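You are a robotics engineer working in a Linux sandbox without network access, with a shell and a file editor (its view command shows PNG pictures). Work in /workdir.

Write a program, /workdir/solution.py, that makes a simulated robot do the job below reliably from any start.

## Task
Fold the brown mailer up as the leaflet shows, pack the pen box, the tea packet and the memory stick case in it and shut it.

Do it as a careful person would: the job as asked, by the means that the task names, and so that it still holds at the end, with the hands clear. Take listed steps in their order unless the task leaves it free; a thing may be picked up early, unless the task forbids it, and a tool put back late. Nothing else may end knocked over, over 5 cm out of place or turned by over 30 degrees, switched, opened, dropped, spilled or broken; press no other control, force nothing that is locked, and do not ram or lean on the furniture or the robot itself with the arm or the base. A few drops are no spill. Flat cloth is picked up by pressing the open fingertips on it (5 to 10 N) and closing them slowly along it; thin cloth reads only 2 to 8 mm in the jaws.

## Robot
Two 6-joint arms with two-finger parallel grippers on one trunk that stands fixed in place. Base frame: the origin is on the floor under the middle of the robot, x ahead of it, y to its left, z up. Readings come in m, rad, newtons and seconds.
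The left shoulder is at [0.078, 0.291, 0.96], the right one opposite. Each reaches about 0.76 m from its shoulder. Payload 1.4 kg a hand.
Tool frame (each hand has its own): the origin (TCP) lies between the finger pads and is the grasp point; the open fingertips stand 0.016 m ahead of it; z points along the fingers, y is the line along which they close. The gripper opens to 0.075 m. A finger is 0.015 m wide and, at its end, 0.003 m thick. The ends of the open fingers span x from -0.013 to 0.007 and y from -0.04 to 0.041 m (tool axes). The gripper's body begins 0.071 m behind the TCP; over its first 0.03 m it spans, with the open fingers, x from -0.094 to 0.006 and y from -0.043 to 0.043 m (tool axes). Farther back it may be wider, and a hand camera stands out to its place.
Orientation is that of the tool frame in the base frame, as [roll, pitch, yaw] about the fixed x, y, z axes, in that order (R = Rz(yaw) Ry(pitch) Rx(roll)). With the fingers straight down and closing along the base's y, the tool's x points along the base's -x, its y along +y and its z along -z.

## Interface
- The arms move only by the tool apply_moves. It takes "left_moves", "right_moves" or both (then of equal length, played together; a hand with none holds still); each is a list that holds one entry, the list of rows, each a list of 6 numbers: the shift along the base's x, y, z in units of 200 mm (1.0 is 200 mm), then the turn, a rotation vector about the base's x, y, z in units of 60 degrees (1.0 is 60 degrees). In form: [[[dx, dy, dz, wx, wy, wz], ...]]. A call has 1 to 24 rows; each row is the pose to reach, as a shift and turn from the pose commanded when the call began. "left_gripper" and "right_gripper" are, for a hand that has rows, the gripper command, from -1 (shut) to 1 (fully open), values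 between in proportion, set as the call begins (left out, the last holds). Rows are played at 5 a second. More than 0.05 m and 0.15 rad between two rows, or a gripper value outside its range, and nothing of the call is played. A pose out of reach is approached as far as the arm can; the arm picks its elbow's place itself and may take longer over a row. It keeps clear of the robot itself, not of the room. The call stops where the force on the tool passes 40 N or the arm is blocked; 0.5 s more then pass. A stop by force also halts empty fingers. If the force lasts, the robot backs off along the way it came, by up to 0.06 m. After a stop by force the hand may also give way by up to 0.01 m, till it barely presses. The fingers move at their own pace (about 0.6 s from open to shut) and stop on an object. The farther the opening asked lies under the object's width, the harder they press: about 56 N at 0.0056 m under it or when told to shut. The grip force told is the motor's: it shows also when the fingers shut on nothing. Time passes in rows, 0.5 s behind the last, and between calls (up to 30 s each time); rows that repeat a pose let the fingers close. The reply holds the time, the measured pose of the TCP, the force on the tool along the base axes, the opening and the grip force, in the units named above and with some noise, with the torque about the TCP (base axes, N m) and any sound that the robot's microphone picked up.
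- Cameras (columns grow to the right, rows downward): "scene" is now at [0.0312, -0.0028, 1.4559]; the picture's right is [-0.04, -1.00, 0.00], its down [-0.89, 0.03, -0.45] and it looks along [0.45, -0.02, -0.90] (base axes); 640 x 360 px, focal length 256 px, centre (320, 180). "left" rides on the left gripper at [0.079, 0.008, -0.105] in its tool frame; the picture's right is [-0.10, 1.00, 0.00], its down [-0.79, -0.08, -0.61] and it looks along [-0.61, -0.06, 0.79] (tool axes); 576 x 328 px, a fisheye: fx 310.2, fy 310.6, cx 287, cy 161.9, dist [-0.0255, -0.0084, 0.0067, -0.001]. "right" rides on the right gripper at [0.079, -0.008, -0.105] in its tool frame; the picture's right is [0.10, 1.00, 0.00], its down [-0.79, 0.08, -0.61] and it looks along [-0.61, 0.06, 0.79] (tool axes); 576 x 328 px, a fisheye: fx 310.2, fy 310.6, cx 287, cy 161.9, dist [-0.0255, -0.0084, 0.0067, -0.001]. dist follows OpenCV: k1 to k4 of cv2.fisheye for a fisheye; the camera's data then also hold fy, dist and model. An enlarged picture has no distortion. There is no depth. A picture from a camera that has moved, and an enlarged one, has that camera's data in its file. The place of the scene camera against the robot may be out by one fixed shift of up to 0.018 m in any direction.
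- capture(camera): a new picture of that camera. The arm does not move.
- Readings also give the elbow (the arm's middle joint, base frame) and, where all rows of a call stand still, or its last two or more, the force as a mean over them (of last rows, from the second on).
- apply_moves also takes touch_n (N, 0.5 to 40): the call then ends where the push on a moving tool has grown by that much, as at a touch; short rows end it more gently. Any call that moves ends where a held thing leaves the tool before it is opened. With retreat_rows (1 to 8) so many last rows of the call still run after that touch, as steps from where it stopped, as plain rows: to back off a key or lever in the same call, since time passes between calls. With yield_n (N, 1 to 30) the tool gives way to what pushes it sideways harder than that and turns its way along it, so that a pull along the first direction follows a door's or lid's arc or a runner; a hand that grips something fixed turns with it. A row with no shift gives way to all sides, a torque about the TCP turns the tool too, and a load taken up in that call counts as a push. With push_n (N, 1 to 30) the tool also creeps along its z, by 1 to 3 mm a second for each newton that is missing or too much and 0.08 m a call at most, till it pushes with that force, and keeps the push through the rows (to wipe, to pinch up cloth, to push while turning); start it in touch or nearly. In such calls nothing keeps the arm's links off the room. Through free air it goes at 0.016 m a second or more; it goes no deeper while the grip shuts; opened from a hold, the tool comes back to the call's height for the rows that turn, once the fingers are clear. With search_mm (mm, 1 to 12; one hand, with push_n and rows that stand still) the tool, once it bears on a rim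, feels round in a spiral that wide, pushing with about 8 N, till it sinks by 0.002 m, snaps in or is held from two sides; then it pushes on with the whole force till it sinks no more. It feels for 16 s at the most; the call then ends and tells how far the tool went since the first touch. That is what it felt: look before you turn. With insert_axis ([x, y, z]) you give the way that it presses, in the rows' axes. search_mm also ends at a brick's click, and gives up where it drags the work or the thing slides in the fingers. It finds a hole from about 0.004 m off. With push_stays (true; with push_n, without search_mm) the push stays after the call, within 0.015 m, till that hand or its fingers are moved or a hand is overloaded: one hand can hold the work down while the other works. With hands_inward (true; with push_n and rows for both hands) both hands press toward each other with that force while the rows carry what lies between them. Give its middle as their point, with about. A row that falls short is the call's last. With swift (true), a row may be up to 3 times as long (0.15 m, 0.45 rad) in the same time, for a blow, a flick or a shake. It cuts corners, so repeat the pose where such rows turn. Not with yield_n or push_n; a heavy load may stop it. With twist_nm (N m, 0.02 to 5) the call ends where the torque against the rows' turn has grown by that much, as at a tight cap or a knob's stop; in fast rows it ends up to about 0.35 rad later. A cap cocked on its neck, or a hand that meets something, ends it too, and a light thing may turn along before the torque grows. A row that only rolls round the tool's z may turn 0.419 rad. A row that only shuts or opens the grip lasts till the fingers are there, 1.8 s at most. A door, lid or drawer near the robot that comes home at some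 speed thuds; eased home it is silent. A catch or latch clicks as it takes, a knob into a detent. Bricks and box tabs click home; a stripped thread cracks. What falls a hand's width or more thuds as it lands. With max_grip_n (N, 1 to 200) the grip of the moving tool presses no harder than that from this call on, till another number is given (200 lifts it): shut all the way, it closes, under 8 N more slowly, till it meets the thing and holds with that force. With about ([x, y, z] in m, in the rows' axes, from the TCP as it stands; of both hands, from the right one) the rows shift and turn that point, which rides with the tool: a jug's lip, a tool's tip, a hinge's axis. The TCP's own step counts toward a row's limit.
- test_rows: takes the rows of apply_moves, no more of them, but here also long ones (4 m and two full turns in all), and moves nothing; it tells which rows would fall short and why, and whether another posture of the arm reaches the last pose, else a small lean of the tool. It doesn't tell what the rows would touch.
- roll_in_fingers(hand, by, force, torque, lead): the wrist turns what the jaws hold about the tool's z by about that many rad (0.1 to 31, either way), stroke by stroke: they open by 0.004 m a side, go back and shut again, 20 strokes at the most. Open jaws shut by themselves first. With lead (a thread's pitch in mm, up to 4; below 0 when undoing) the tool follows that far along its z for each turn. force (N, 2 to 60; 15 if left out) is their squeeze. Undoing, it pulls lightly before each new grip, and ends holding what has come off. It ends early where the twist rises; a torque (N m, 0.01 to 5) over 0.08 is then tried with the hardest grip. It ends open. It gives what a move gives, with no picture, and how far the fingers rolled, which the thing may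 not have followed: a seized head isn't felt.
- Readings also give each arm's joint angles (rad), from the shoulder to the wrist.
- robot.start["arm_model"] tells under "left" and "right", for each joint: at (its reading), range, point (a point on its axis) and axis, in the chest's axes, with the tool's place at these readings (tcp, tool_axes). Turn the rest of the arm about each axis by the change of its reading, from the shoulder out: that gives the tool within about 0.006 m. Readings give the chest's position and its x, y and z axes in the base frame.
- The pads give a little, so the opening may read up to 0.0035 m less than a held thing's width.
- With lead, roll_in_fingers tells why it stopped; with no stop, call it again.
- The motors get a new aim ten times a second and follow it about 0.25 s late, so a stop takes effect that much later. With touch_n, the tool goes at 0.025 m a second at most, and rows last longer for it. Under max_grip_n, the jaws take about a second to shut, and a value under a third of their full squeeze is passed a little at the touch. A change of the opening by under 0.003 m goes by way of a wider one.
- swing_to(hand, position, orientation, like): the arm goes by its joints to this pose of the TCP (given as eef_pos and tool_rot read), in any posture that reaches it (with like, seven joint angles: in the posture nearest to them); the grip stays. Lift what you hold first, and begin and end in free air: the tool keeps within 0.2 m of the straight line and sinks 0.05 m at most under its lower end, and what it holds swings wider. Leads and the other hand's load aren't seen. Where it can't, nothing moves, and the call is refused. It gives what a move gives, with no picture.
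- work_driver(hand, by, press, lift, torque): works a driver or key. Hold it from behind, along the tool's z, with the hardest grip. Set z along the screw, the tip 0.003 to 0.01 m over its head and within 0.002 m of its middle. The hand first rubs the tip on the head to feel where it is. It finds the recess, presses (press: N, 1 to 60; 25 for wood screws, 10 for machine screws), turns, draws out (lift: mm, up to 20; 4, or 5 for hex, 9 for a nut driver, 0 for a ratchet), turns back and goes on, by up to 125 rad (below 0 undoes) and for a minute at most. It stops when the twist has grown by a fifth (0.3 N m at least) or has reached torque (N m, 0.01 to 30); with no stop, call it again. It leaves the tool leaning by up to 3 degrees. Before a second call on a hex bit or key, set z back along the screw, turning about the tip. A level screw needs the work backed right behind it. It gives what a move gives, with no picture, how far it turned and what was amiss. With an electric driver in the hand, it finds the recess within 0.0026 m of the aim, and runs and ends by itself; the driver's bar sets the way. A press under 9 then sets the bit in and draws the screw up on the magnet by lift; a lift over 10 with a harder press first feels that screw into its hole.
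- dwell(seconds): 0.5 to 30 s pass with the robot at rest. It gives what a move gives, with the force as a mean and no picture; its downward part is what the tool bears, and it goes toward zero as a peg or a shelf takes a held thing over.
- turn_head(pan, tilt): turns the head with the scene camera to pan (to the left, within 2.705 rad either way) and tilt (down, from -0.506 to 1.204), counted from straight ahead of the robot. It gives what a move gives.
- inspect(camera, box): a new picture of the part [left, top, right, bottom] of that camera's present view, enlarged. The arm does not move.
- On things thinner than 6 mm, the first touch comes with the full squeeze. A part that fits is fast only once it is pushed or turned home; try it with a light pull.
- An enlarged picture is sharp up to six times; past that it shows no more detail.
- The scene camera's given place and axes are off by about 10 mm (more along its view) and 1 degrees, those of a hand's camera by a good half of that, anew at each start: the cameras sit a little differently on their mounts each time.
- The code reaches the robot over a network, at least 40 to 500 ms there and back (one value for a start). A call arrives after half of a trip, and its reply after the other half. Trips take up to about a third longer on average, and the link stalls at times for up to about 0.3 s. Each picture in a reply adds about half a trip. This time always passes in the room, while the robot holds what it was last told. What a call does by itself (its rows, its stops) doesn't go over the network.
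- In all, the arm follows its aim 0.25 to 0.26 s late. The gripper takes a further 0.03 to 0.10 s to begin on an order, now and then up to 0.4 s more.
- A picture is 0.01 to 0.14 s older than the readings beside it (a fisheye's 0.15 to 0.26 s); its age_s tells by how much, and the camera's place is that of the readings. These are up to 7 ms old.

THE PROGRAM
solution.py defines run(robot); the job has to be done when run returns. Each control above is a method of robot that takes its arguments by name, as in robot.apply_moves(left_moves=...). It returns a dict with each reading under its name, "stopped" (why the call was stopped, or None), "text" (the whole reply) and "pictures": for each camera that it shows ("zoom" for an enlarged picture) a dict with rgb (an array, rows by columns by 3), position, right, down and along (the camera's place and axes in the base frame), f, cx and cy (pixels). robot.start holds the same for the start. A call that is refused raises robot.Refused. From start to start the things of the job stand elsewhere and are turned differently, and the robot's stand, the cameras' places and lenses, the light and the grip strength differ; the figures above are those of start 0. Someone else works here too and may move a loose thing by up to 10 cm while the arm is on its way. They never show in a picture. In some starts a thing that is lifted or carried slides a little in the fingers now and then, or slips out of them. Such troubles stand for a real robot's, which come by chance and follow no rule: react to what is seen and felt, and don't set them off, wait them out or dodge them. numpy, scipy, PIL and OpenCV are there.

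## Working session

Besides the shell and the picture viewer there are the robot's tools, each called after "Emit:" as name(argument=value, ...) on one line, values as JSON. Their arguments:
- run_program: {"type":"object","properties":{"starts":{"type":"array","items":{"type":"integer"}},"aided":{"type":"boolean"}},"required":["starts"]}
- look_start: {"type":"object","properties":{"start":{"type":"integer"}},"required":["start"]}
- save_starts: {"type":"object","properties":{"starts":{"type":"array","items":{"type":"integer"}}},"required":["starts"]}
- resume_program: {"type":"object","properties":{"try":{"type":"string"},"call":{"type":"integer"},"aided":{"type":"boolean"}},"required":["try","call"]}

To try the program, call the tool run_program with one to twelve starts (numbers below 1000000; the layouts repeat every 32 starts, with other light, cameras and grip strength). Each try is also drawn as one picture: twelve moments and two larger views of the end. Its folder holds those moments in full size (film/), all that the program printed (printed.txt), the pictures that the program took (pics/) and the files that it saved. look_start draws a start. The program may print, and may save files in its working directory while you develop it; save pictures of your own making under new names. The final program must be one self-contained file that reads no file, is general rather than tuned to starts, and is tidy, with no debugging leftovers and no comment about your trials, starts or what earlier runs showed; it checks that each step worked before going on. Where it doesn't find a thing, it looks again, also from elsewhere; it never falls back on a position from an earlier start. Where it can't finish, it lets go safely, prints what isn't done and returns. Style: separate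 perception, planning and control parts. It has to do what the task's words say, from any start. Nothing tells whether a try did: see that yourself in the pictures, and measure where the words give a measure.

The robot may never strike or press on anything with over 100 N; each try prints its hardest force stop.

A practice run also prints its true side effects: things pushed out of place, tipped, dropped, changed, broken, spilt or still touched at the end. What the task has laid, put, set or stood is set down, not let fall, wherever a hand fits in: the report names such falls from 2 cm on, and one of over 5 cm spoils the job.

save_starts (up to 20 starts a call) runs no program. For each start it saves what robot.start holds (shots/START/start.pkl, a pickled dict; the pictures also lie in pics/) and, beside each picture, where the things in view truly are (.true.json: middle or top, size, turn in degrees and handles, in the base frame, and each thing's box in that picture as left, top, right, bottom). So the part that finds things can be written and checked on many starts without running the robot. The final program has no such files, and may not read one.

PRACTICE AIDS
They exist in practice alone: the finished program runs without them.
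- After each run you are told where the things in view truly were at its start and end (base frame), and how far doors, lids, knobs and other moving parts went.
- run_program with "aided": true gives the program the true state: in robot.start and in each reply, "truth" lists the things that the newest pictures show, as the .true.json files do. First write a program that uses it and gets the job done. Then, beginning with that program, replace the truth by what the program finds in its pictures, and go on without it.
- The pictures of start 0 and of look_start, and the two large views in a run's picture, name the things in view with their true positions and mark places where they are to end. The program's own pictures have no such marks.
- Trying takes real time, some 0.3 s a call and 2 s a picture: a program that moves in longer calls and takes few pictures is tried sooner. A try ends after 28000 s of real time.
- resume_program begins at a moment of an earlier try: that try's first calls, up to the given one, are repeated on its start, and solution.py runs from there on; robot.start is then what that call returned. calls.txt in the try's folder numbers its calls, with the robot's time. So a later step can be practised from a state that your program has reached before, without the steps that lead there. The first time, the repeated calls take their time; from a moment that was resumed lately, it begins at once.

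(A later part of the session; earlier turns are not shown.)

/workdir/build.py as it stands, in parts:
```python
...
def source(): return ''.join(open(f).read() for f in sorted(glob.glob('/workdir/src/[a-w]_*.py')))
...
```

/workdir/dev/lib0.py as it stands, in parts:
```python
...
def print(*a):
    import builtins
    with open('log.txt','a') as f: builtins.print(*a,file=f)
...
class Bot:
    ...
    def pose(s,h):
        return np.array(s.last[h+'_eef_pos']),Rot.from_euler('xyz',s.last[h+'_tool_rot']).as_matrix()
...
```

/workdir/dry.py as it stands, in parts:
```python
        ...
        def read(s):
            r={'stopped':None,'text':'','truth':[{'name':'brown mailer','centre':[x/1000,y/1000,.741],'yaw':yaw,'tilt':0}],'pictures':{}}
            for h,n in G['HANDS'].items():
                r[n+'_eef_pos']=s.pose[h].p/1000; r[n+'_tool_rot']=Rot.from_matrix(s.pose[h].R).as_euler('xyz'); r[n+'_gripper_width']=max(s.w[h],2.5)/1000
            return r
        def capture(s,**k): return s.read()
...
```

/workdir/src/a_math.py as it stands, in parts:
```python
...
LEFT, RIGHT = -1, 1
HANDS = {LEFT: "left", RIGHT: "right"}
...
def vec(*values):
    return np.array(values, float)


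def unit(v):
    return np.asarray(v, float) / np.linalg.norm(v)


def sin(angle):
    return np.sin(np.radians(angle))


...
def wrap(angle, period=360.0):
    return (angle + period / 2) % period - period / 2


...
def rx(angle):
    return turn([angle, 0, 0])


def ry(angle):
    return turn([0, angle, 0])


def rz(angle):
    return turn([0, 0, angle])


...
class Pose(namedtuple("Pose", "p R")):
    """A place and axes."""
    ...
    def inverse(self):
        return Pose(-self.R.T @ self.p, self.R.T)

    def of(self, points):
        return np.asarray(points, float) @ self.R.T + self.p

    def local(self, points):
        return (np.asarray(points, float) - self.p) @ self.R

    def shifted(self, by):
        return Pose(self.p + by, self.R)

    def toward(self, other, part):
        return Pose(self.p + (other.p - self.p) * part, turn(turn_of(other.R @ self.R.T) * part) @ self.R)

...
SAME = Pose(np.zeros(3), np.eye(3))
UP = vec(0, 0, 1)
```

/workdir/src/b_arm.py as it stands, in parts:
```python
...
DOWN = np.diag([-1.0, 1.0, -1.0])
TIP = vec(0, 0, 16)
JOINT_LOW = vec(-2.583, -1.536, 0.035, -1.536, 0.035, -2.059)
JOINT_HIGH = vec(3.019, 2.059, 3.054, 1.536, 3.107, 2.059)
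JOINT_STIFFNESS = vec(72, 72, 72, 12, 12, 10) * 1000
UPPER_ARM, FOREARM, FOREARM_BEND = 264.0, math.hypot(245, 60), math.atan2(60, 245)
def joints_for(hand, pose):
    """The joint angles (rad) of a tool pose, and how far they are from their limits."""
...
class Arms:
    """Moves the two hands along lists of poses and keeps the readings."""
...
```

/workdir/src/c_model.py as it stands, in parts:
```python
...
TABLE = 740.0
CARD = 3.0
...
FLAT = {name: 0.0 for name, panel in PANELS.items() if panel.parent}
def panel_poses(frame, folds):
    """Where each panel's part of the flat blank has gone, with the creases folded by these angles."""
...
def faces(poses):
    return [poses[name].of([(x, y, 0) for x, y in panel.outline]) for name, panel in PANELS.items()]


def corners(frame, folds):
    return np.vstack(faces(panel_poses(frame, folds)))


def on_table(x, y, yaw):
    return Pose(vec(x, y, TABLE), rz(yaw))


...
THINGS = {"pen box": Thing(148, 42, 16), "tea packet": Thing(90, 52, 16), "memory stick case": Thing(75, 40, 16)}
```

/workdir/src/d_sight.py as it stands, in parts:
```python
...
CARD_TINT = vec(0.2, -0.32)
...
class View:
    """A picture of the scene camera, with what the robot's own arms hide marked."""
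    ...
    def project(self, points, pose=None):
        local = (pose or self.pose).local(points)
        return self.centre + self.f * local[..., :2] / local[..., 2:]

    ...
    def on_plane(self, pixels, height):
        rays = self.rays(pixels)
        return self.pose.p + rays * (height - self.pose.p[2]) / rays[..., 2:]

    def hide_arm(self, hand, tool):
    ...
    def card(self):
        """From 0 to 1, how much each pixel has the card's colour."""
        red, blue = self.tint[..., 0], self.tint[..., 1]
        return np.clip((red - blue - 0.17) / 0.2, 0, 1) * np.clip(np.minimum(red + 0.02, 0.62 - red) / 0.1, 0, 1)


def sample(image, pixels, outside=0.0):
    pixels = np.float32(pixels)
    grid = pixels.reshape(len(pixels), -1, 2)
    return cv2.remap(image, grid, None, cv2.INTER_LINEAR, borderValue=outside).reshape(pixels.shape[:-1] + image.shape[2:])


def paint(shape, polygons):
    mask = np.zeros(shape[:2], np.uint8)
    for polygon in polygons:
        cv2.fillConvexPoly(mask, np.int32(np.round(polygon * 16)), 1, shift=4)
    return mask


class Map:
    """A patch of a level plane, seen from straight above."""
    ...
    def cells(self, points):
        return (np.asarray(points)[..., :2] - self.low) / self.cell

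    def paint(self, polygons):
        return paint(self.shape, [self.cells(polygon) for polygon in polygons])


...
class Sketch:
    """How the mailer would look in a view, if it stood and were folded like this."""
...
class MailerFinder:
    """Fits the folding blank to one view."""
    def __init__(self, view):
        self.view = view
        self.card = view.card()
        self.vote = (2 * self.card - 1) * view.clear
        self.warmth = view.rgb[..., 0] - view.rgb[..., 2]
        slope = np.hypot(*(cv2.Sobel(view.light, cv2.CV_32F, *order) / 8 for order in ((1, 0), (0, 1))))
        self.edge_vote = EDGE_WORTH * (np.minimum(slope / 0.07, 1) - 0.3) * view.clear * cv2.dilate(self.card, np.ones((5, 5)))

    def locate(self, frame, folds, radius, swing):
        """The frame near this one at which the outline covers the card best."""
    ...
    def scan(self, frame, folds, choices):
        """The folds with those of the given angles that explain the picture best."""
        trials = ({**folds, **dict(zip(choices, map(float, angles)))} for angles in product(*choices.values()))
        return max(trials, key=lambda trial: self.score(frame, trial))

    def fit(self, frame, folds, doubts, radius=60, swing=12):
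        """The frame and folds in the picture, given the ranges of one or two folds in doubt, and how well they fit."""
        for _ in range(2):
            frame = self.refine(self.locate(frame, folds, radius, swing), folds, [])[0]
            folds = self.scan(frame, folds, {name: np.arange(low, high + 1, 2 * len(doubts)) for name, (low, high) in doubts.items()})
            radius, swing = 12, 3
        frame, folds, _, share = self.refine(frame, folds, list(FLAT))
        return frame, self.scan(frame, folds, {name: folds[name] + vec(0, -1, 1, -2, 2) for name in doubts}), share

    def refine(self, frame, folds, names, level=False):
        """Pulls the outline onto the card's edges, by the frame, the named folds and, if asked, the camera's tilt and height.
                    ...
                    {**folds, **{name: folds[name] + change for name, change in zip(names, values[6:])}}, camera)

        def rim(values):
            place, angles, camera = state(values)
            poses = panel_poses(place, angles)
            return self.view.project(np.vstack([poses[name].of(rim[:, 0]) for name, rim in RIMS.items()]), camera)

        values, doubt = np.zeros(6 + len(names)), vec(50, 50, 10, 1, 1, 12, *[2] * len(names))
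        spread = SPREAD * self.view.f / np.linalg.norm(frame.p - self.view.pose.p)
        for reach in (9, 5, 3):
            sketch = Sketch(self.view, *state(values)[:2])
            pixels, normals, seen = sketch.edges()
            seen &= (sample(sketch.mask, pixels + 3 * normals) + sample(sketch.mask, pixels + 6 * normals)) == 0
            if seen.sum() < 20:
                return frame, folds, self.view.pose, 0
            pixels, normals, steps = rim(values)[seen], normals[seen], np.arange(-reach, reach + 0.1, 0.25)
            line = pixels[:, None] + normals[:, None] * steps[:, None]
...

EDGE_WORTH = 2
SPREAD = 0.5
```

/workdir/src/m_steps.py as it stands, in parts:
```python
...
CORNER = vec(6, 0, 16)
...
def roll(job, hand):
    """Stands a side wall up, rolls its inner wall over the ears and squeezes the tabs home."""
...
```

View /workdir/v/m.png

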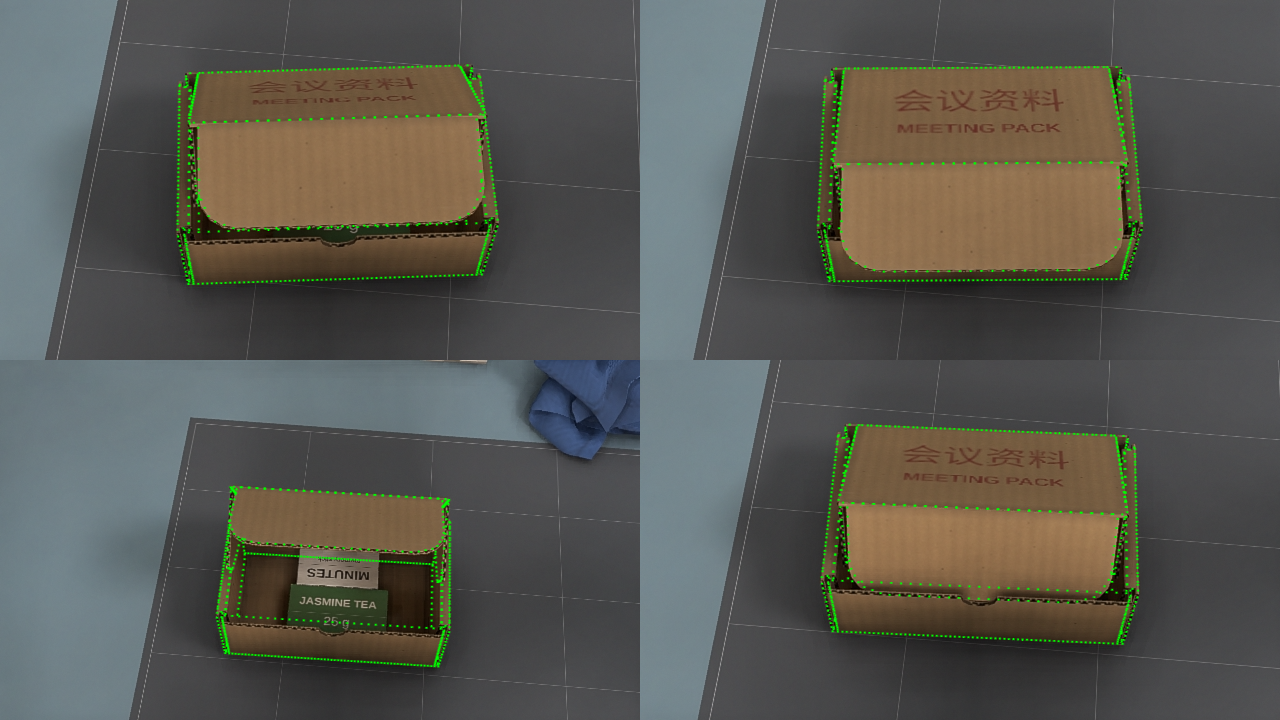

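```bash
cd /workdir && cat > dev/t_tip.py <<'E'
import sys,pickle,time,glob; sys.path.insert(0,'/workdir'); import build
exec(build.source()); np.set_printoptions(precision=1,suppress=True)
d=pickle.load(open('runs/056_start22/look_018.pkl','rb')); v=View(d['pic']); T=Pose(*d['frame'])
fr,fo,cam,q=MailerFinder(v).refine(MailerFinder(v).locate(T,FLAT,60,6),FLAT,[],True)
G=T@fr.inverse(); mount=v.pose.inverse()@G@cam
ims=[]
for f in ['056_start22/tip_022','056_start22/tip_050','058_start22/tip_089']:
    d=pickle.load(open('runs/'+f+'.pkl','rb')); v=View(d['pic'],mount); P=Pose(*d['poses'][d['hand']])
    c=np.int32(v.project(P.of(TIP))); im=cv2.resize(d['pic']['rgb'][c[1]-55:c[1]+25,c[0]-40:c[0]+40],None,fx=6,fy=6,interpolation=cv2.INTER_CUBIC); im=np.clip(im*1.7,0,255).astype(np.uint8)
    for p,col in (((7,0,16),(0,255,0)),((0,0,16),(255,255,0)),((-13,0,16),(255,0,0)),((7,0,-20),(0,255,255))):
        u=(v.project(P.of(p))-c+(40,55))*6+2.5; cv2.circle(im,np.int32(u).tolist(),4,col,-1)
    print(P.of(TIP),P.of([7,0,16]),v.f)
    ims.append(im)
cv2.imwrite('v/m.png',np.hstack(ims)[:,:,::-1])
E
python3 dev/t_tip.py; sed -n 1,40p dev/geom.py
```

```text
[417.3  76.  742.3] [410.3  76.2 742.3] 832.4
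[412.    9.8 740.6] [405.    9.9 740.8] 832.4
[428.3  74.9 742.1] [421.3  74.8 741.7] 832.4
import sys; sys.path.insert(0,'/workdir/dev')
from lib0 import *
from builtins import print
from scipy.spatial import cKDTree
def _box(x0,x1,y0,y1,t0,t1,st=6):
    g=lambda a,b: np.linspace(a,b,max(2,int(abs(b-a)/st)+2))
    P=np.stack(np.meshgrid(g(x0,x1),g(y0,y1),g(t0,t1),indexing='ij'),-1)
    m=np.ones(P.shape[:3],bool); m[1:-1,1:-1,1:-1]=False
    return P[m]
def _cyl(a,b,r,st=7):
    a=np.array(a,float);b=np.array(b,float); F=frame(b-a,x=[0.3,0.5,0.81]); out=[]
    for t in np.linspace(0,1,int(np.linalg.norm(b-a)/st)+2):
        for rr in ([r] if 0<t<1 else np.linspace(r/3,r,3)):
            an=np.linspace(0,2*np.pi,int(2*np.pi*rr/st)+3)[:-1]
            out.append(a+(b-a)*t+rr*(np.outer(np.cos(an),F[:,0])+np.outer(np.sin(an),F[:,1])))
    return np.vstack(out)
_cache={}
def hand_parts(hand,w):
    """w opening in mm; parts in tool frame, mm"""
    key=(hand,round(w))
    if key in _cache: return _cache[key]
    parts={}
    for s,n in ((1,'f+'),(-1,'f-')):
        pts=[]
        for t in list(np.arange(0,30,2.))+list(np.arange(30,88,4.)):
            th=2+0.17*t if t<29 else 7+0.37*(t-29); x0=max(-7-0.93*t,-94)
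            pts.append(_box(x0,6,s*w/2,s*(w/2+th),t,t,3 if t<30 else 5))
        parts[n]=np.unique(np.vstack(pts),axis=0)
    parts['base']=np.vstack([_box(-94,6,s*w/2,s*(w/2+30),87,103) for s in (1,-1)])
    parts['rail']=_box(-80,-10,-43-w/2*0.6,43+w/2*0.6,95,132)
    parts['motor']=_cyl((-44,0,132),(-44,0,215),33)
    c=8*SIDE[hand]
    parts['cam']=_box(62,98,c-17,c+17,112,155)
    parts['stick']=_box(-11,79,-5,5,145,155)
    for k in parts: parts[k]=parts[k]*[1,1,-1]+[0,0,16]
    _cache[key]=parts
    return parts
def arm_parts(hand,p,R,w):
    out={k:p+v@R.T/1000 for k,v in hand_parts(hand,w).items()}
    q,m=ik(hand,p,R)
```

View /workdir/v/m.png

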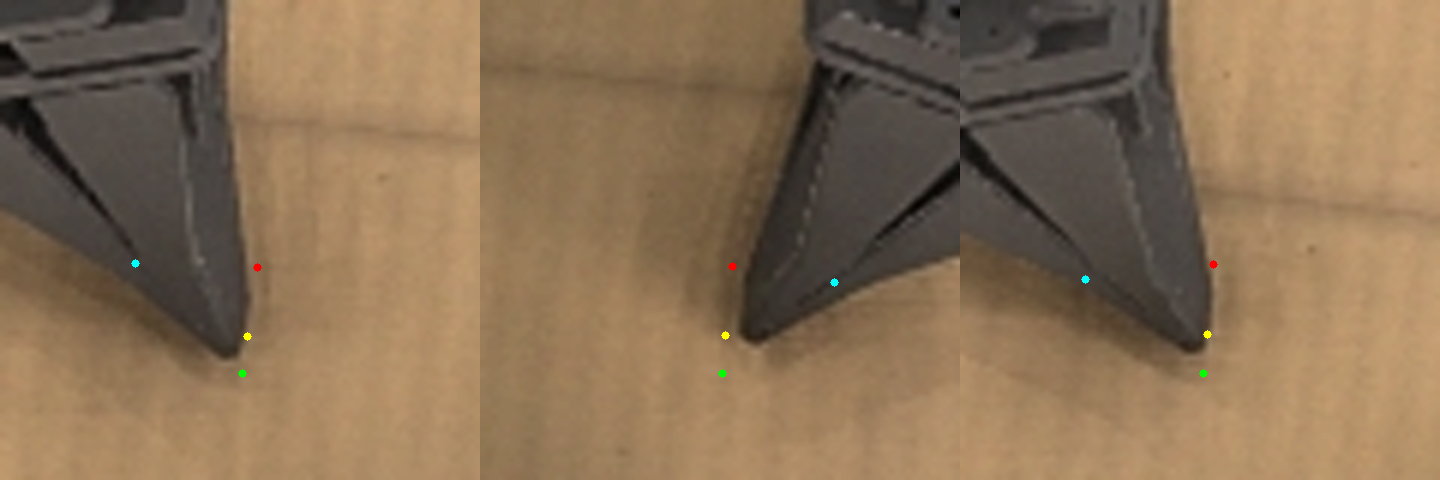

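```bash
cd /workdir && cat > dev/shotlib.py <<'E'
import sys,pickle,time,glob,json; sys.path.insert(0,'/workdir'); import build
exec(build.source()); np.set_printoptions(precision=2,suppress=True,linewidth=160)
def shot(n):
    st=pickle.load(open(f'shots/{n}/start.pkl','rb')); pic=st['pictures']['scene']
    class R: start=st
    A=Arms(R)
    def view(*a):
        v=View(pic,*a)
        for h in HANDS: v.hide_arm(h,A.pose(h))
        return v
    t=json.load(open(f'shots/{n}/pics/000_scene.true.json')); t=t if isinstance(t,list) else t['things']
    T={a['name']:on_table(*vec(*a['centre'][:2])*1000,a['yaw']) for a in t if a['name'] in THINGS or a['name']=='brown mailer'}
    v=view(); m=MailerFinder(v); fr=m.locate(T['brown mailer'],FLAT,45,6); fr,fo,cam,q=m.refine(fr,FLAT,[],True)
    cast=np.median(v.tint[(Sketch(v,fr,FLAT).mask*v.clear)>0],0)-CARD_TINT
    mount=v.pose.inverse()@T['brown mailer']@fr.inverse()@cam
    v=view(mount,cast); v.card_light=np.median(v.light[(Sketch(v,T['brown mailer'],FLAT).mask*v.clear)>0])
    return v,T
E
cat > /tmp/s.py <<'E'
exec(open('/workdir/dev/shotlib.py').read())
S={k:[] for k in list(THINGS)+['mat','table']}; ims=[]
for n in range(32):
    v,T=shot(n)
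    def stat(k,pts):
        px=v.project(pts)
        if sample(v.clear,px).mean()>.9: S[k].append([*np.median(sample(v.tint,px),0),np.median(sample(v.light,px))-v.card_light])
    for k,th in THINGS.items(): stat(k,T[k].of([(x*th.length,y*th.width,16) for x in np.linspace(-.4,.4,9) for y in np.linspace(-.35,.35,5)]))
    M=Map((150,-620),(800,620),cell=4); im=M.of(v,v.rgb)*(.5+.5*M.of(v,v.clear)[...,None])*100/np.exp(v.card_light)
    if n%4==1: ims.append(np.clip(im,0,255).astype(np.uint8).transpose(1,0,2)[::-1,::-1])
    t=M.of(v,v.tint); c=M.of(v,v.clear)>.9; l=M.of(v,v.light)-v.card_light; P=M.points
    box=c&(P[...,0]>320)&(P[...,0]<600)&(P[...,1]>-330)&(P[...,1]<500)&(M.of(v,v.card())<.1)
    a=box&(t[...,0]<-.12)&(t[...,1]>0)&(t[...,1]<.25); b=box&(abs(t[...,0])<.08)&(l<0)
    if a.sum()>50: S['table'].append([*np.median(t[a],0),np.median(l[a])])
    if b.sum()>50: S['mat'].append([*np.median(t[b],0),np.median(l[b])])
for k,a in S.items(): print(k,len(a),np.min(a,0),np.median(a,0),np.max(a,0))
cv2.imwrite('v/m.png',np.vstack([np.hstack(ims[i:i+4]) for i in (0,4)])[:,:,::-1])
E
python3 /tmp/s.py
```

```text
pen box 28 [-0.3   0.2  -0.17] [-0.18  0.25  0.03] [-0.15  0.36  0.28]
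tea packet 22 [-0.39 -0.35 -0.35] [-0.32 -0.31 -0.17] [-0.28 -0.27  0.03]
memory stick case 18 [ 0.01 -0.07 -0.31] [ 0.02 -0.07  0.53] [ 0.03 -0.03  0.71]
mat 32 [-0.03 -0.   -0.32] [-0.01  0.   -0.17] [ 0.    0.03 -0.06]
table 32 [-0.16  0.02  0.09] [-0.13  0.03  0.15] [-0.13  0.07  0.33]
```

View /workdir/v/m.png

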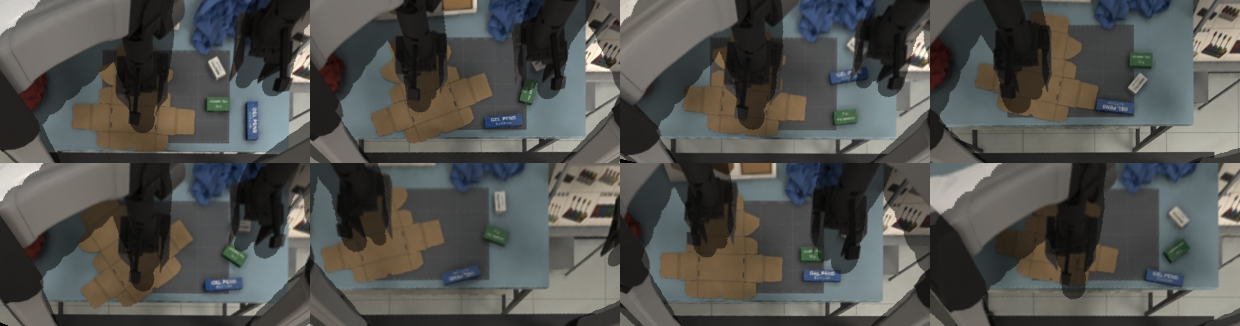

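```bash
cd /workdir && cp -r src dev/src_old && python3 - <<'E'
import re
# ---- model
s=open('src/c_model.py').read()
s+='''

def footprint(pose, length, width, height=0):
    return pose.of([(x * length / 2, y * width / 2, height) for x, y in ((-1, -1), (1, -1), (1, 1), (-1, 1))])
'''
open('src/c_model.py','w').write(s)
# ---- sight
s=open('src/d_sight.py').read()
s=s.replace('''

EDGE_WORTH = 2
SPREAD = 0.5
''','').replace('EDGE_WORTH *','2 *').replace('SPREAD *','0.5 *')
s=s.replace('''        frame, folds, _, share = self.refine(frame, folds, list(FLAT))
        return frame, self.scan(frame, folds, {name: folds[name] + vec(0, -1, 1, -2, 2) for name in doubts}), share
''','''        frame, eased, _, share = self.refine(frame, folds, list(FLAT))
        eased = self.scan(frame, eased, {name: eased[name] + vec(0, -1, 1, -2, 2) for name in doubts})
        return frame, {**folds, **{name: eased[name] for name in doubts}}, share
''')
s=s.replace('''        return np.clip((red - blue - 0.17) / 0.2, 0, 1) * np.clip(np.minimum(red + 0.02, 0.62 - red) / 0.1, 0, 1)
''','''        return above(red - blue, 0.27, 0.2) * above(red, 0.03, 0.1) * above(-red, -0.57, 0.1)

    def colours(self, card_light):
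        """From 0 to 1, how much each pixel has the colour of each thing, of the table and of its mat."""
        red, blue, light = self.tint[..., 0], self.tint[..., 1], self.light - card_light
        grey = above(red, -0.06, 0.04) * above(-red, -0.11, 0.04) * above(blue, -0.18, 0.06)
        return {"pen box": above(blue, 0.15, 0.08) * above(-red, 0.05, 0.06),
                "tea packet": above(-red, 0.14, 0.1) * above(-blue, 0.13, 0.1),
                "memory stick case": grey * above(light, 0.15, 0.2),
                "table": above(-red, 0.07, 0.04) * above(-np.abs(blue - 0.04), -0.1, 0.04) * above(light, -0.35, 0.1),
                "mat": grey * above(-light, -0.15, 0.2)}
''')
s=s.replace('''def sample(image''','''def above(value, limit, blur):
    return np.clip((value - limit) / blur + 0.5, 0, 1)


def sample(image''')
s+='''

# ---------------------------------------------------------------- perception: the table and the things

Table = namedtuple("Table", "front right area clutter")


def find_table(view, colours):
    """The table's front and right edges, and a map of what lies on it besides the card."""
    area = Map((120, -620), (760, 420))
    top, clear = area.of(view, colours["table"]) > 0.5, area.of(view, view.clear) > 0.5
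    bare = top | (area.of(view, colours["mat"] + view.card()) > 0.5)
    top = cv2.morphologyEx(np.uint8(top), cv2.MORPH_OPEN, np.ones((5, 5))) > 0
    x, y = area.points[0, :, 0], area.points[:, 0, 1]
    fronts = [x[row.argmax()] for row, seen in zip(top, clear) if row.any() and seen[max(row.argmax() - 3, 0)]]
    rights = [y[row.argmax()] for row, seen in zip(top.T, clear.T) if row.any() and seen[max(row.argmax() - 3, 0)]]
    if min(len(fronts), len(rights)) < 15:
        return None
    clutter = cv2.morphologyEx(np.uint8(~bare & clear), cv2.MORPH_OPEN, np.ones((4, 4)))
    return Table(np.percentile(fronts, 30), np.percentile(rights, 30), area, clutter)


def find_thing(view, colours, name, low, high):
    """The pose of a thing that lies between two corners of the table, or None."""
    thing = THINGS[name]
    area = Map(vec(*low) - 90, vec(*high) + 90, TABLE + thing.height / 2, 2)
    clear = area.of(view, view.clear)
    colour, patch, best = area.of(view, colours[name]) * clear, Map((-90, -90), (91, 91), cell=2), (0.45, None)
    for yaw in range(0, 180, 2):
        inner, outer = (np.float32(patch.paint([footprint(on_table(0, 0, yaw), thing.length + more, thing.width + more)]))
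                        for more in (3, 22))
        ring = outer - inner
        seen = np.maximum(cv2.matchTemplate(clear, inner / inner.sum(), cv2.TM_CCORR), 0.75)
        scores = cv2.matchTemplate(colour, inner / inner.sum() - 1.2 * ring / ring.sum(), cv2.TM_CCORR) / np.sqrt(seen)
        _, score, _, cell = cv2.minMaxLoc(scores)
        if score > best[0]:
            best = score, on_table(*(vec(*low) + 2 * vec(*cell)), yaw)
    return best[1]


def find_fingertip(view, tool):
    """Where the near corner of shut fingers touches the card, or None."""
    pixels = np.dstack(np.indices(view.light.shape)[::-1])
    expected, behind = view.project([tool.of(CORNER), tool.of(CORNER - (20, 0, 28))])
    scale = view.f / np.linalg.norm(tool.p - view.pose.p)
    card = cv2.morphologyEx(np.uint8(view.card() > 0.5), cv2.MORPH_OPEN, np.ones((3, 3)))
    dark = np.uint8((card == 0) & (view.light < np.median(view.light[card > 0]) - 0.1)
                    & (np.linalg.norm(pixels - expected, axis=2) < 48 * scale))
    count, parts = cv2.connectedComponents(cv2.morphologyEx(dark, cv2.MORPH_OPEN, np.ones((3, 3))))
    if count < 2:
        return None
    finger = pixels[parts == np.bincount(parts.ravel())[1:].argmax() + 1]
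    lead = finger @ unit(expected - behind)
    corner = finger[lead > lead.max() - 1.5 * scale].mean(0)
    return view.on_plane(corner, TABLE + CARD + 1) if np.linalg.norm(corner - expected) < 42 * scale else None


class Eyes:
    """The scene camera, with what has been learnt of its mount and its colours."""

    def __init__(self, robot, arms):
        self.robot, self.arms = robot, arms
        self.mount, self.cast, self.card_light = SAME, vec(0, 0), 0
        self.whole = None

    def turn(self, pan, tilt):
        self.robot.turn_head(pan=pan, tilt=tilt)
        self.whole = self.robot.capture(camera="scene")["pictures"]["scene"]
        return self.marked(self.whole)

    def marked(self, picture):
        view = View(picture, self.mount, self.cast)
        for hand in HANDS:
            view.hide_arm(hand, self.arms.pose(hand))
        return view

    def view(self, points, margin=16):
        """An enlarged view of these points."""
        whole = View(self.whole, self.mount)
        pixels, size = whole.project(points), vec(*whole.light.shape[::-1])
        box = [*np.clip(pixels.min(0) - margin, 0, size - 40), *np.clip(pixels.max(0) + margin, 40, size)]
        return self.marked(self.robot.inspect(camera="scene", box=[int(value) for value in box])["pictures"]["zoom"])

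    def learn(self, frame):
        """Takes the camera's tilt, height and colours from the flat blank near this frame. Returns its frame, or None."""
        view = self.view(corners(frame, FLAT))
        finder = MailerFinder(view)
        frame, _, camera, share = finder.refine(finder.locate(frame, FLAT, 30, 6), FLAT, [], level=True)
        if share < 0.7:
            return None
        inside = Sketch(view, frame, FLAT).mask * view.clear > 0
        self.mount = self.mount @ view.pose.inverse() @ camera
        self.cast = self.cast + np.median(view.tint[inside], 0) - CARD_TINT
        self.card_light = np.median(view.light[inside])
        return frame

    def shift(self, by):
        self.mount = self.mount.shifted(by @ View(self.whole).pose.R)

    def things(self, names, low, high):
        """The poses of those of the named things that are seen between two corners of the table."""
        view = self.view([(x, y, TABLE) for x in (low[0] - 50, high[0] + 50) for y in (low[1] - 50, high[1] + 50)], 4)
        colours = view.colours(self.card_light)
        found = {name: find_thing(view, colours, name, low, high) for name in names}
        return {name: pose for name, pose in found.items() if pose}
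'''
open('src/d_sight.py','w').write(s)
s=open('src/b_arm.py').read()
s=s.replace("TIP = vec(0, 0, 16)\n","TIP = vec(0, 0, 16)\nCORNER = vec(6, 0, 16)\nPALM = vec(6, 0, -71)\n")
open('src/b_arm.py','w').write(s)
E
cat > src/e_plan.py <<'E'


# ---------------------------------------------------------------- planning

Grip = namedtuple("Grip", "hold put opening")


def choose_stand(table):
    """Where the mailer is folded: within both hands' reach, well on the table and short of what stands at its back."""
    return on_table(max(np.clip(392, table.front + 97, table.front + 195), 372), 40, -90)


def work_room(table, frame, stand):
    """The part of the table that the blank and the fingers need, on its way to the stand and there."""
    polygons = [face for part in np.linspace(0, 1, 7) for face in faces(panel_poses(frame.toward(stand, part), FLAT))]
    polygons += [footprint(stand @ Pose(vec(*centre, 0), np.eye(3)), *size)
                 for centre, size in (((255, 0), (50, 70)), ((150, 90), (50, 70)))]
    return cv2.dilate(table.area.paint(polygons), np.ones((7, 7)))


def lies_on(area, mask, name, pose):
    return (area.paint([footprint(pose, *THINGS[name][:2])]) * mask).any()


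def finger_room(name, pose, along, others):
    """How wide the jaws can be at this place on a thing without touching the others."""
    near = [pose.local(np.linspace(first, last, 30))
            for other, place in others.items() for outline in [footprint(place, *THINGS[other][:2])]
            for first, last in zip(outline, np.roll(outline, 1, 0))]
    sides = [abs(y) for x, y, _ in np.vstack(near + [vec(0, 100, 0)]) if abs(x - along) < 22]
    return 2 * (min(sides) - 6)


def choose_grip(name, pose, others, goal, lift):
    """The best way for the right hand to take a thing and set it down at the goal, or None."""
    thing, best = THINGS[name], (-0.05, None)
    for along in (0, thing.length / 7, -thing.length / 7):
        opening = np.clip(finger_room(name, pose, along, others), thing.width + 6, min(thing.width + 30, 75))
        for lean, cant, flip in product((0, 10, -10, 20, -20, 30, -30, 40, -40), (0, 7, -7, 14, -14), (0, 180)):
            R = rz(flip) @ rx(cant) @ ry(lean) @ DOWN
            height = 2 + 7 * sin(abs(lean)) + thing.width / 2 * sin(abs(cant))
            hold = Pose(vec(along, 0, height) - R @ TIP, R)
            worth = min(opening - thing.width, 20) / 100 - abs(lean) / 300 - abs(cant) / 80 - abs(along) / 300
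            margin = min(joints_for(RIGHT, (pose @ hold).shifted(h * UP))[1] for h in (0, 45))
            for turned in (0, 180) if margin > 0.02 and worth + min(margin, 0.3) > best[0] - 0.3 else ():
                level = rz(flip) @ ry(lean) @ DOWN
                put = goal @ Pose(np.zeros(3), rz(turned)) @ Pose(vec(along, 0, height) - level @ TIP, level)
                least = min(margin, *(joints_for(RIGHT, put.shifted(h * UP))[1] for h in (0, lift)))
                score = worth + min(least, 0.3) + 0.3
                if least > 0.02 and score > best[0]:
                    best = score, Grip(pose @ hold, put, opening)
    return best[1]


def free_spots(table, room, name, pose, others):
    """Places for a thing outside the work room, clear of the table's edges and of all else; the nearest come first."""
    thing, area = THINGS[name], table.area
    own = area.paint([footprint(pose, thing.length + 40, thing.width + 40)])
    taken = np.float32((table.clutter > own) | area.paint([footprint(place, *THINGS[other][:2]) for other, place in others.items()]))
    barred = np.float32(room | (area.points[..., 0] < table.front + 5) | (area.points[..., 1] < table.right + 5))
    taken *= 1 - np.float32((area.points[..., 0] < table.front + 15) | (area.points[..., 1] < table.right + 15))
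    spots, patch = [], Map((-99, -99), (100, 100))
    for yaw in range(0, 180, 15):
        def hits(mask, length, width):
            shape = np.float32(patch.paint([footprint(on_table(0, 0, yaw), length, width)]))
            return cv2.filter2D(mask, -1, shape) > 0.5

        free = ~(hits(barred, *thing[:2]) | hits(taken, thing.length + 14, thing.width + 14) | hits(taken, 50, thing.width + 44))
        spots += [on_table(x, y, yaw) for x, y, _ in area.points[::3, ::3][free[::3, ::3]] if y < -60 and x < 600]
    return sorted(spots, key=lambda spot: np.linalg.norm(spot.p - pose.p) + abs(wrap(spot.yaw - pose.yaw, 180)))
E
cat > dev/t_things.py <<'E'
exec(open('/workdir/dev/shotlib.py').read())
ims=[]
for n in range(32):
    v,T=shot(n); C=v.colours(v.card_light); tb=find_table(v,C)
    out='%2d edge %.0f %.0f'%(n,tb.front,tb.right); fr=T.pop('brown mailer')
    for k in THINGS:
        if sample(v.clear,v.project(footprint(T[k],*THINGS[k][:2]))).mean()<1 or 'f' not in sys.argv: continue
        p=find_thing(v,C,k,(tb.front,tb.right),(700,120))
        out+=' | '+k[0]+(' none' if p is None else ' %.0f %.0f %.0f'%(*(p.p-T[k].p)[:2],wrap(p.yaw-T[k].yaw,180)))
    stand=choose_stand(tb); room=work_room(tb,fr,stand); T0=dict(T)
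    if 'p' in sys.argv:
      for k in THINGS:
        oth={a:b for a,b in T.items() if a!=k}
        if lies_on(tb.area,room,k,T[k]):
            sp=free_spots(tb,room,k,T[k],oth); g=None
            for s_ in sp[:40:8]:
                g=choose_grip(k,T[k],oth,s_,45)
                if g: break
            out+=' | move %s %s'%(k[0],'%.0f o%.0f'%(np.linalg.norm(s_.p-T[k].p),g.opening) if g else 'NONE%d'%len(sp))
            if g: T[k]=s_
      for i,k in enumerate(THINGS):
        g=choose_grip(k,T[k],{a:T[a] for a in list(THINGS)[i+1:]},stand.shifted((3+16*i)*UP),110-16*i)
        out+=' | %s %s'%(k[0],'NONE' if not g else 'o%.0f t%.0f'%(g.opening-THINGS[k].width,np.degrees(np.arccos(-g.hold.R[2,2]))))
    print(out)
    im=np.clip(tb.area.of(v,v.rgb)*110/np.exp(v.card_light),0,255); im[...,0]+=50*room; im[...,2]+=60*tb.clutter; im=np.clip(im,0,255).astype(np.uint8)
    for k in THINGS: cv2.polylines(im,[np.int32(tb.area.cells(footprint(T[k],*THINGS[k][:2])))],True,(255,255,0))
    cv2.polylines(im,[np.int32(tb.area.cells([(tb.front,420),(tb.front,tb.right),(760,tb.right)]))],False,(0,255,0))
    im=np.ascontiguousarray(im.transpose(1,0,2)[::-1,::-1][:,110:310]); cv2.putText(im,str(n),(3,18),0,.6,(0,255,255),2); ims.append(im)
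cv2.imwrite('v/m.png',np.vstack([np.hstack(ims[i:i+8]) for i in range(0,32,8)])[:,:,::-1])
E
time python3 dev/t_things.py f p
```

```text
 0 edge 198 -434 | p 4 1 0 | t 4 2 0 | m 9 1 1 | move t 146 o75 | p o30 t10 | t o23 t10 | m o30 t10
 1 edge 195 -539 | p -3 0 1 | t -3 1 0 | m 1 -4 -1 | move t 46 o75 | p o30 t10 | t o23 t10 | m o30 t10
 2 edge 249 -383 | p 2 1 0 | t 2 3 1 | m 6 0 0 | move p 36 o72 | move t 95 o75 | p o30 t10 | t o23 t10 | m o30 t30
 3 edge 294 -434 | p -1 3 0 | move p 127 o72 | move t 17 o75 | p o30 t10 | t o23 t10 | m o30 t30
 4 edge 246 -335 | move p 71 o72 | move t 141 o75 | move m 15 o70 | p o30 t10 | t o23 t10 | m o30 t40
 5 edge 246 -482 | p 2 0 1 | move p 35 o72 | move t 34 o75 | p o30 t10 | t o23 t10 | m o30 t10
 6 edge 297 -434 | p 2 1 0 | t 2 2 3 | m 4 -1 1 | move p 136 o72 | p o30 t10 | t o23 t10 | m o30 t40
 7 edge 198 -332 | p 0 1 0 | t 2 2 0 | m 3 1 3 | move t 189 o75 | move m 94 o70 | p o30 t10 | t o23 t10 | m o30 t10
 8 edge 294 -431 | t 2 3 0 | move t 48 o75 | p o30 t10 | t o23 t10 | m o30 t30
 9 edge 246 -485 | t -1 1 -1 | move t 3 o75 | p o30 t10 | t o23 t10 | m o30 t30
10 edge 249 -485 | p 2 1 1 | t 1 2 0 | move t 58 o75 | p o30 t10 | t o23 t10 | m o30 t20
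11 edge 246 -434 | p 1 1 -1 | move t 36 o75 | p o30 t10 | t o23 t10 | m o30 t20
12 edge 246 -530 | p 2 4 -1 | t 2 3 -2 | m 4 1 1 | p o30 t10 | t o23 t10 | m o30 t10
13 edge 297 -434 | p 3 0 1 | t 1 2 3 | m 7 -2 1 | move p 178 o72 | move m 24 o70 | p o30 t10 | t o23 t10 | m o30 t10
14 edge 198 -434 | p 0 0 -1 | t -2 0 0 | move p 4 o72 | move t 119 o75 | p o30 t10 | t o23 t10 | m o30 t10
15 edge 249 -431 | p 3 1 1 | t -1 2 3 | m 3 0 0 | move t 3 o75 | p o30 t10 | t o23 t10 | m o30 t41
16 edge 198 -482 | p 2 2 0 | t 0 2 0 | m 4 -1 1 | move t 86 o75 | p o30 t10 | t o23 t10 | m o30 t10
17 edge 246 -533 | p -3 1 0 | t -3 2 1 | p o30 t10 | t o23 t10 | m o30 t10
18 edge 195 -434 | move t 89 o75 | move m 12 o70 | p o30 t10 | t o23 t10 | m o30 t10
19 edge 249 -485 | p 6 2 -2 | t 3 3 0 | m 9 1 1 | move t 132 o75 | p o30 t10 | t o23 t10 | m o30 t20
20 edge 294 -482 | p -2 2 -1 | t -2 3 -2 | m 2 -2 -4 | move p 126 o72 | move t 3 o75 | p o30 t10 | t o23 t10 | m o30 t40
21 edge 297 -335 | p 4 0 0 | t 2 2 -1 | m 8 1 1 | move p 289 o72 | move t 113 o75 | p o30 t10 | t o23 t20 | m o30 t40
22 edge 249 -533 | p 1 1 0 | t 2 0 -2 | m 9 -2 -2 | move p 10 o72 | p o30 t10 | t o23 t10 | m o30 t20
23 edge 294 -485 | p -3 2 1 | t -3 0 2 | m 2 -3 1 | move p 107 o72 | p o30 t10 | t o23 t10 | m o30 t40
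24 edge 294 -386 | p 1 2 -1 | move p 269 o72 | move t 175 o75 | p o30 t10 | t o23 t10 | m o30 t10
25 edge 246 -431 | move p 45 o72 | move t 75 o75 | p o30 t10 | t o23 t10 | m o30 t10
26 edge 246 -485 | p 0 2 -1 | move p 23 o72 | p o30 t10 | t o23 t10 | m o30 t30
27 edge 294 -386 | p -1 1 0 | t -2 2 0 | m 3 0 2 | move p 115 o72 | move t 121 o75 | p o30 t10 | t o23 t20 | m o30 t40
28 edge 243 -485 | p -3 2 0 | move p 21 o72 | move t 68 o75 | p o30 t10 | t o23 t10 | m o30 t10
29 edge 297 -533 | p 1 2 0 | t 1 2 0 | m 3 -3 -1 | move p 9 o72 | p o30 t10 | t o23 t10 | m o30 t20
30 edge 297 -533 | p 5 1 1 | move p 125 o72 | move t 9 o75 | p o30 t10 | t o23 t10 | m o30 t40
31 edge 246 -335 | m 4 2 0 | move p 72 o72 | move m 165 o70 | p o30 t10 | t o23 t30 | m o30 t10
real	0m31.780s
user	0m31.587s
sys	0m0.283s
```

View /workdir/v/m.png

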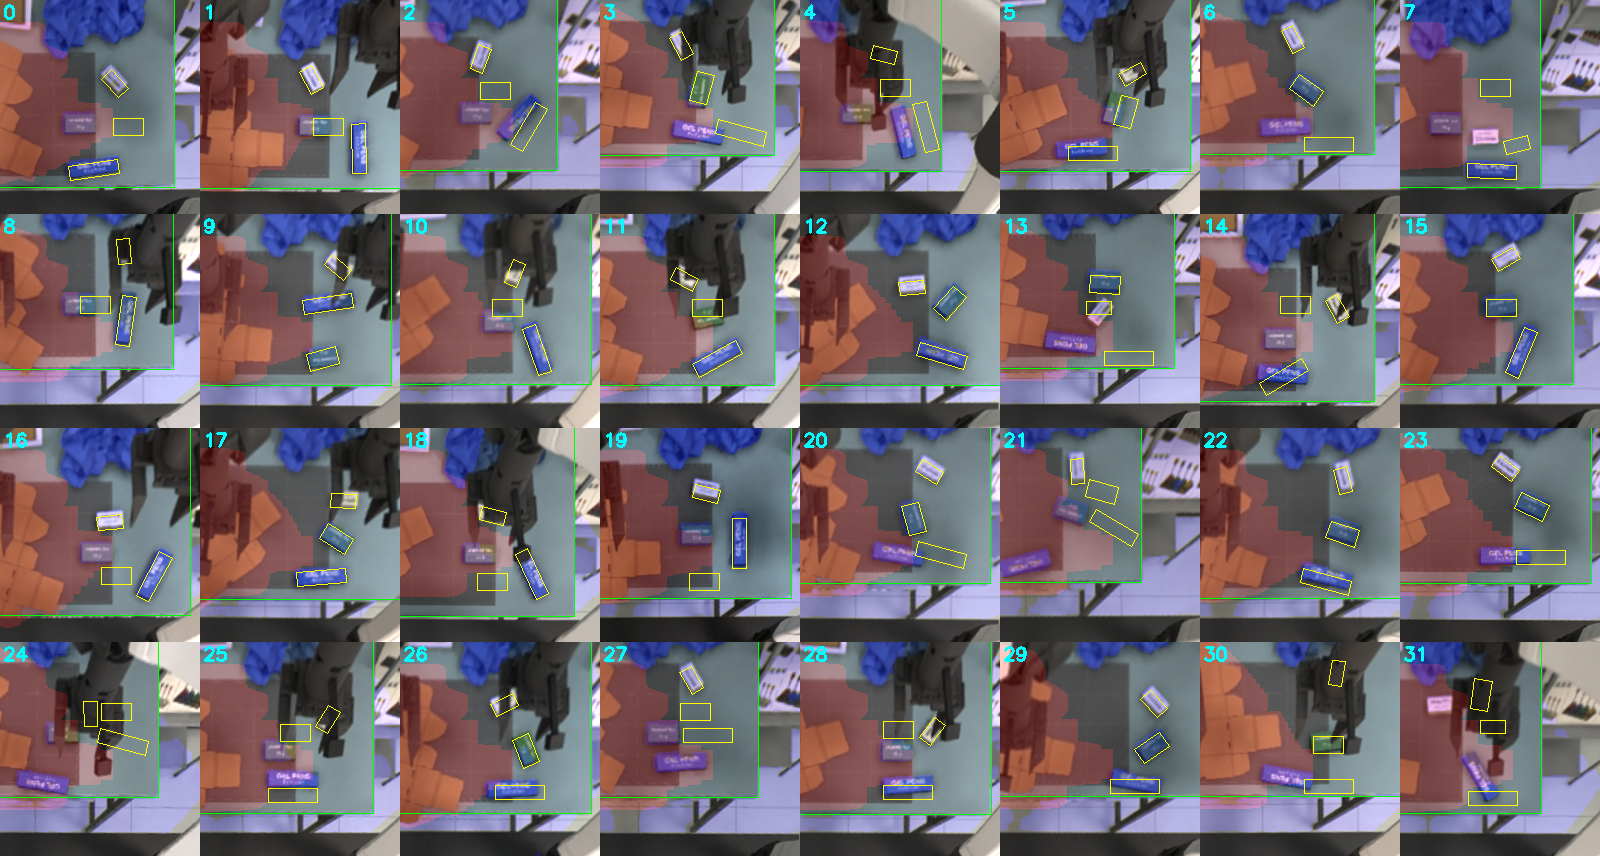

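```bash
cd /workdir && grep -h '!!' runs/*/log.txt runs/*/printed.txt 2>/dev/null | sed 's/^ *!! *[0-9]* //; s/[0-9][0-9.]*/N/g' | cut -c1-170 | sort | uniq -c | sort -rn | head -24; grep -l 'left the tool' runs/*/log.txt; grep -h -B2 -A2 'left the tool' runs/0[456]*/log.txt | cut -c1-200 | head -20; python3 - <<'E'
import pickle
r=pickle.load(open('runs/066_start22/rec.pkl','rb')); print([k for k in r[2][2]], r[2][1], len(r[2][2].get('truth') or []))
E
```

```text
     27 ['stops so far: N, the hardest at N N']
     18 right hand out of reach, approached as far as the arm can: row N (row N: joint N at its end (N is at the shoulder); short by N m and N rad)
     15 ['right hand out of reach, approached as far as the arm can: row N (row N: the arm would meet the other arm; short by N m and N rad)']
     15 ["right hand out of reach, approached as far as the arm can: row N (row N: the arm would meet the robot's body; short by N m and N rad)"]
     14 taken
     11 right hand out of reach, approached as far as the arm can: row N (row N: the arm can't take that pose from this posture; short by N m and N rad)
     10 ['stopped in row N (right hand): the force on the tool passed its limit at N N (the readings are from after the stop); the commanded pose is now the measured one']
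      8 left hand out of reach, approached as far as the arm can: row N (row N: joint N at its end (N is at the shoulder); short by N m and N rad)
      6 right hand out of reach, approached as far as the arm can: row N (row N: the arm would meet the robot's body; short by N m and N rad)
      6 ['stops so far: N, the hardest at N N', 'stopped in row N (right hand): the force on the tool passed its limit at N N (the readings are from after the stop); the commande
      5 heard: click, click
      4 right hand out of reach, approached as far as the arm can: row N (row N: the arm is stretched; short by N m and N rad)
      3 right hand out of reach, approached as far as the arm can: row N (row N: the arm would meet the other arm; short by N m and N rad)
      2 left hand out of reach, approached as far as the arm can: row N (row N: joint N at its end (N is at the shoulder); short by N m and N rad) | stopped in row N (left hand):
      1 stopped in row N (right hand): the held thing left the tool; the commanded pose is now the measured one
      1 stopped in row N (right hand): the force on the tool passed its limit at N N (the readings are from after the stop); the commanded pose is now the measured one
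      1 stopped in row N (left hand): the force on the tool passed its limit at N N (the readings are from after the stop); the commanded pose is now the measured one
      1 left hand out of reach, approached as far as the arm can: row N (row N: the arm would meet the other arm; short by N m and N rad)
      1 left hand out of reach, approached as far as the arm can: row N (row N: joint N at its end (N is at the shoulder); short by N m and N rad) | right hand out of reach, appr
      1 ['stops so far: N, the hardest at N N', 'stopped in row N (left hand): the force on the tool passed its limit at N N (the readings are from after the stop); the commanded
      1 ['stopped in row N (left hand): the force on the tool passed its limit at N N (the readings are from after the stop); the commanded pose is now the measured one']
runs/042_start9/log.txt
207 21 89.2 95.8 67.0 w 22.6 g 16.8 [84.   1.1 30.1] [-0.2  0.7 -2.4]
209 17 89.2 90.8 73.8 w 21.5 g 29.7 [84.7  1.6 30.3] [-0.1  0.6 -2.3]
  !! 210 stopped in row 4 (right hand): the held thing left the tool; the commanded pose is now the measured one
^^^^^^^^^^^^^^^^^^^^^^^^^^^^^^^^^^^
  File "solution.py", line 253, in move
['stopped', 'clock', 'left_eef_pos', 'left_tool_rot', 'left_ft_force', 'left_wrist_torque', 'left_gripper_width', 'left_grasp_force', 'left_joint angles', 'left_elbow', 'right_eef_pos', 'right_tool_rot', 'right_ft_force', 'right_wrist_torque', 'right_gripper_width', 'right_grasp_force', 'right_joint angles', 'right_elbow', "right joints allow a turn about the tool's z of", 'chest position', 'chest axes', 'head pan, tilt', 'truth'] apply_moves 16
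```

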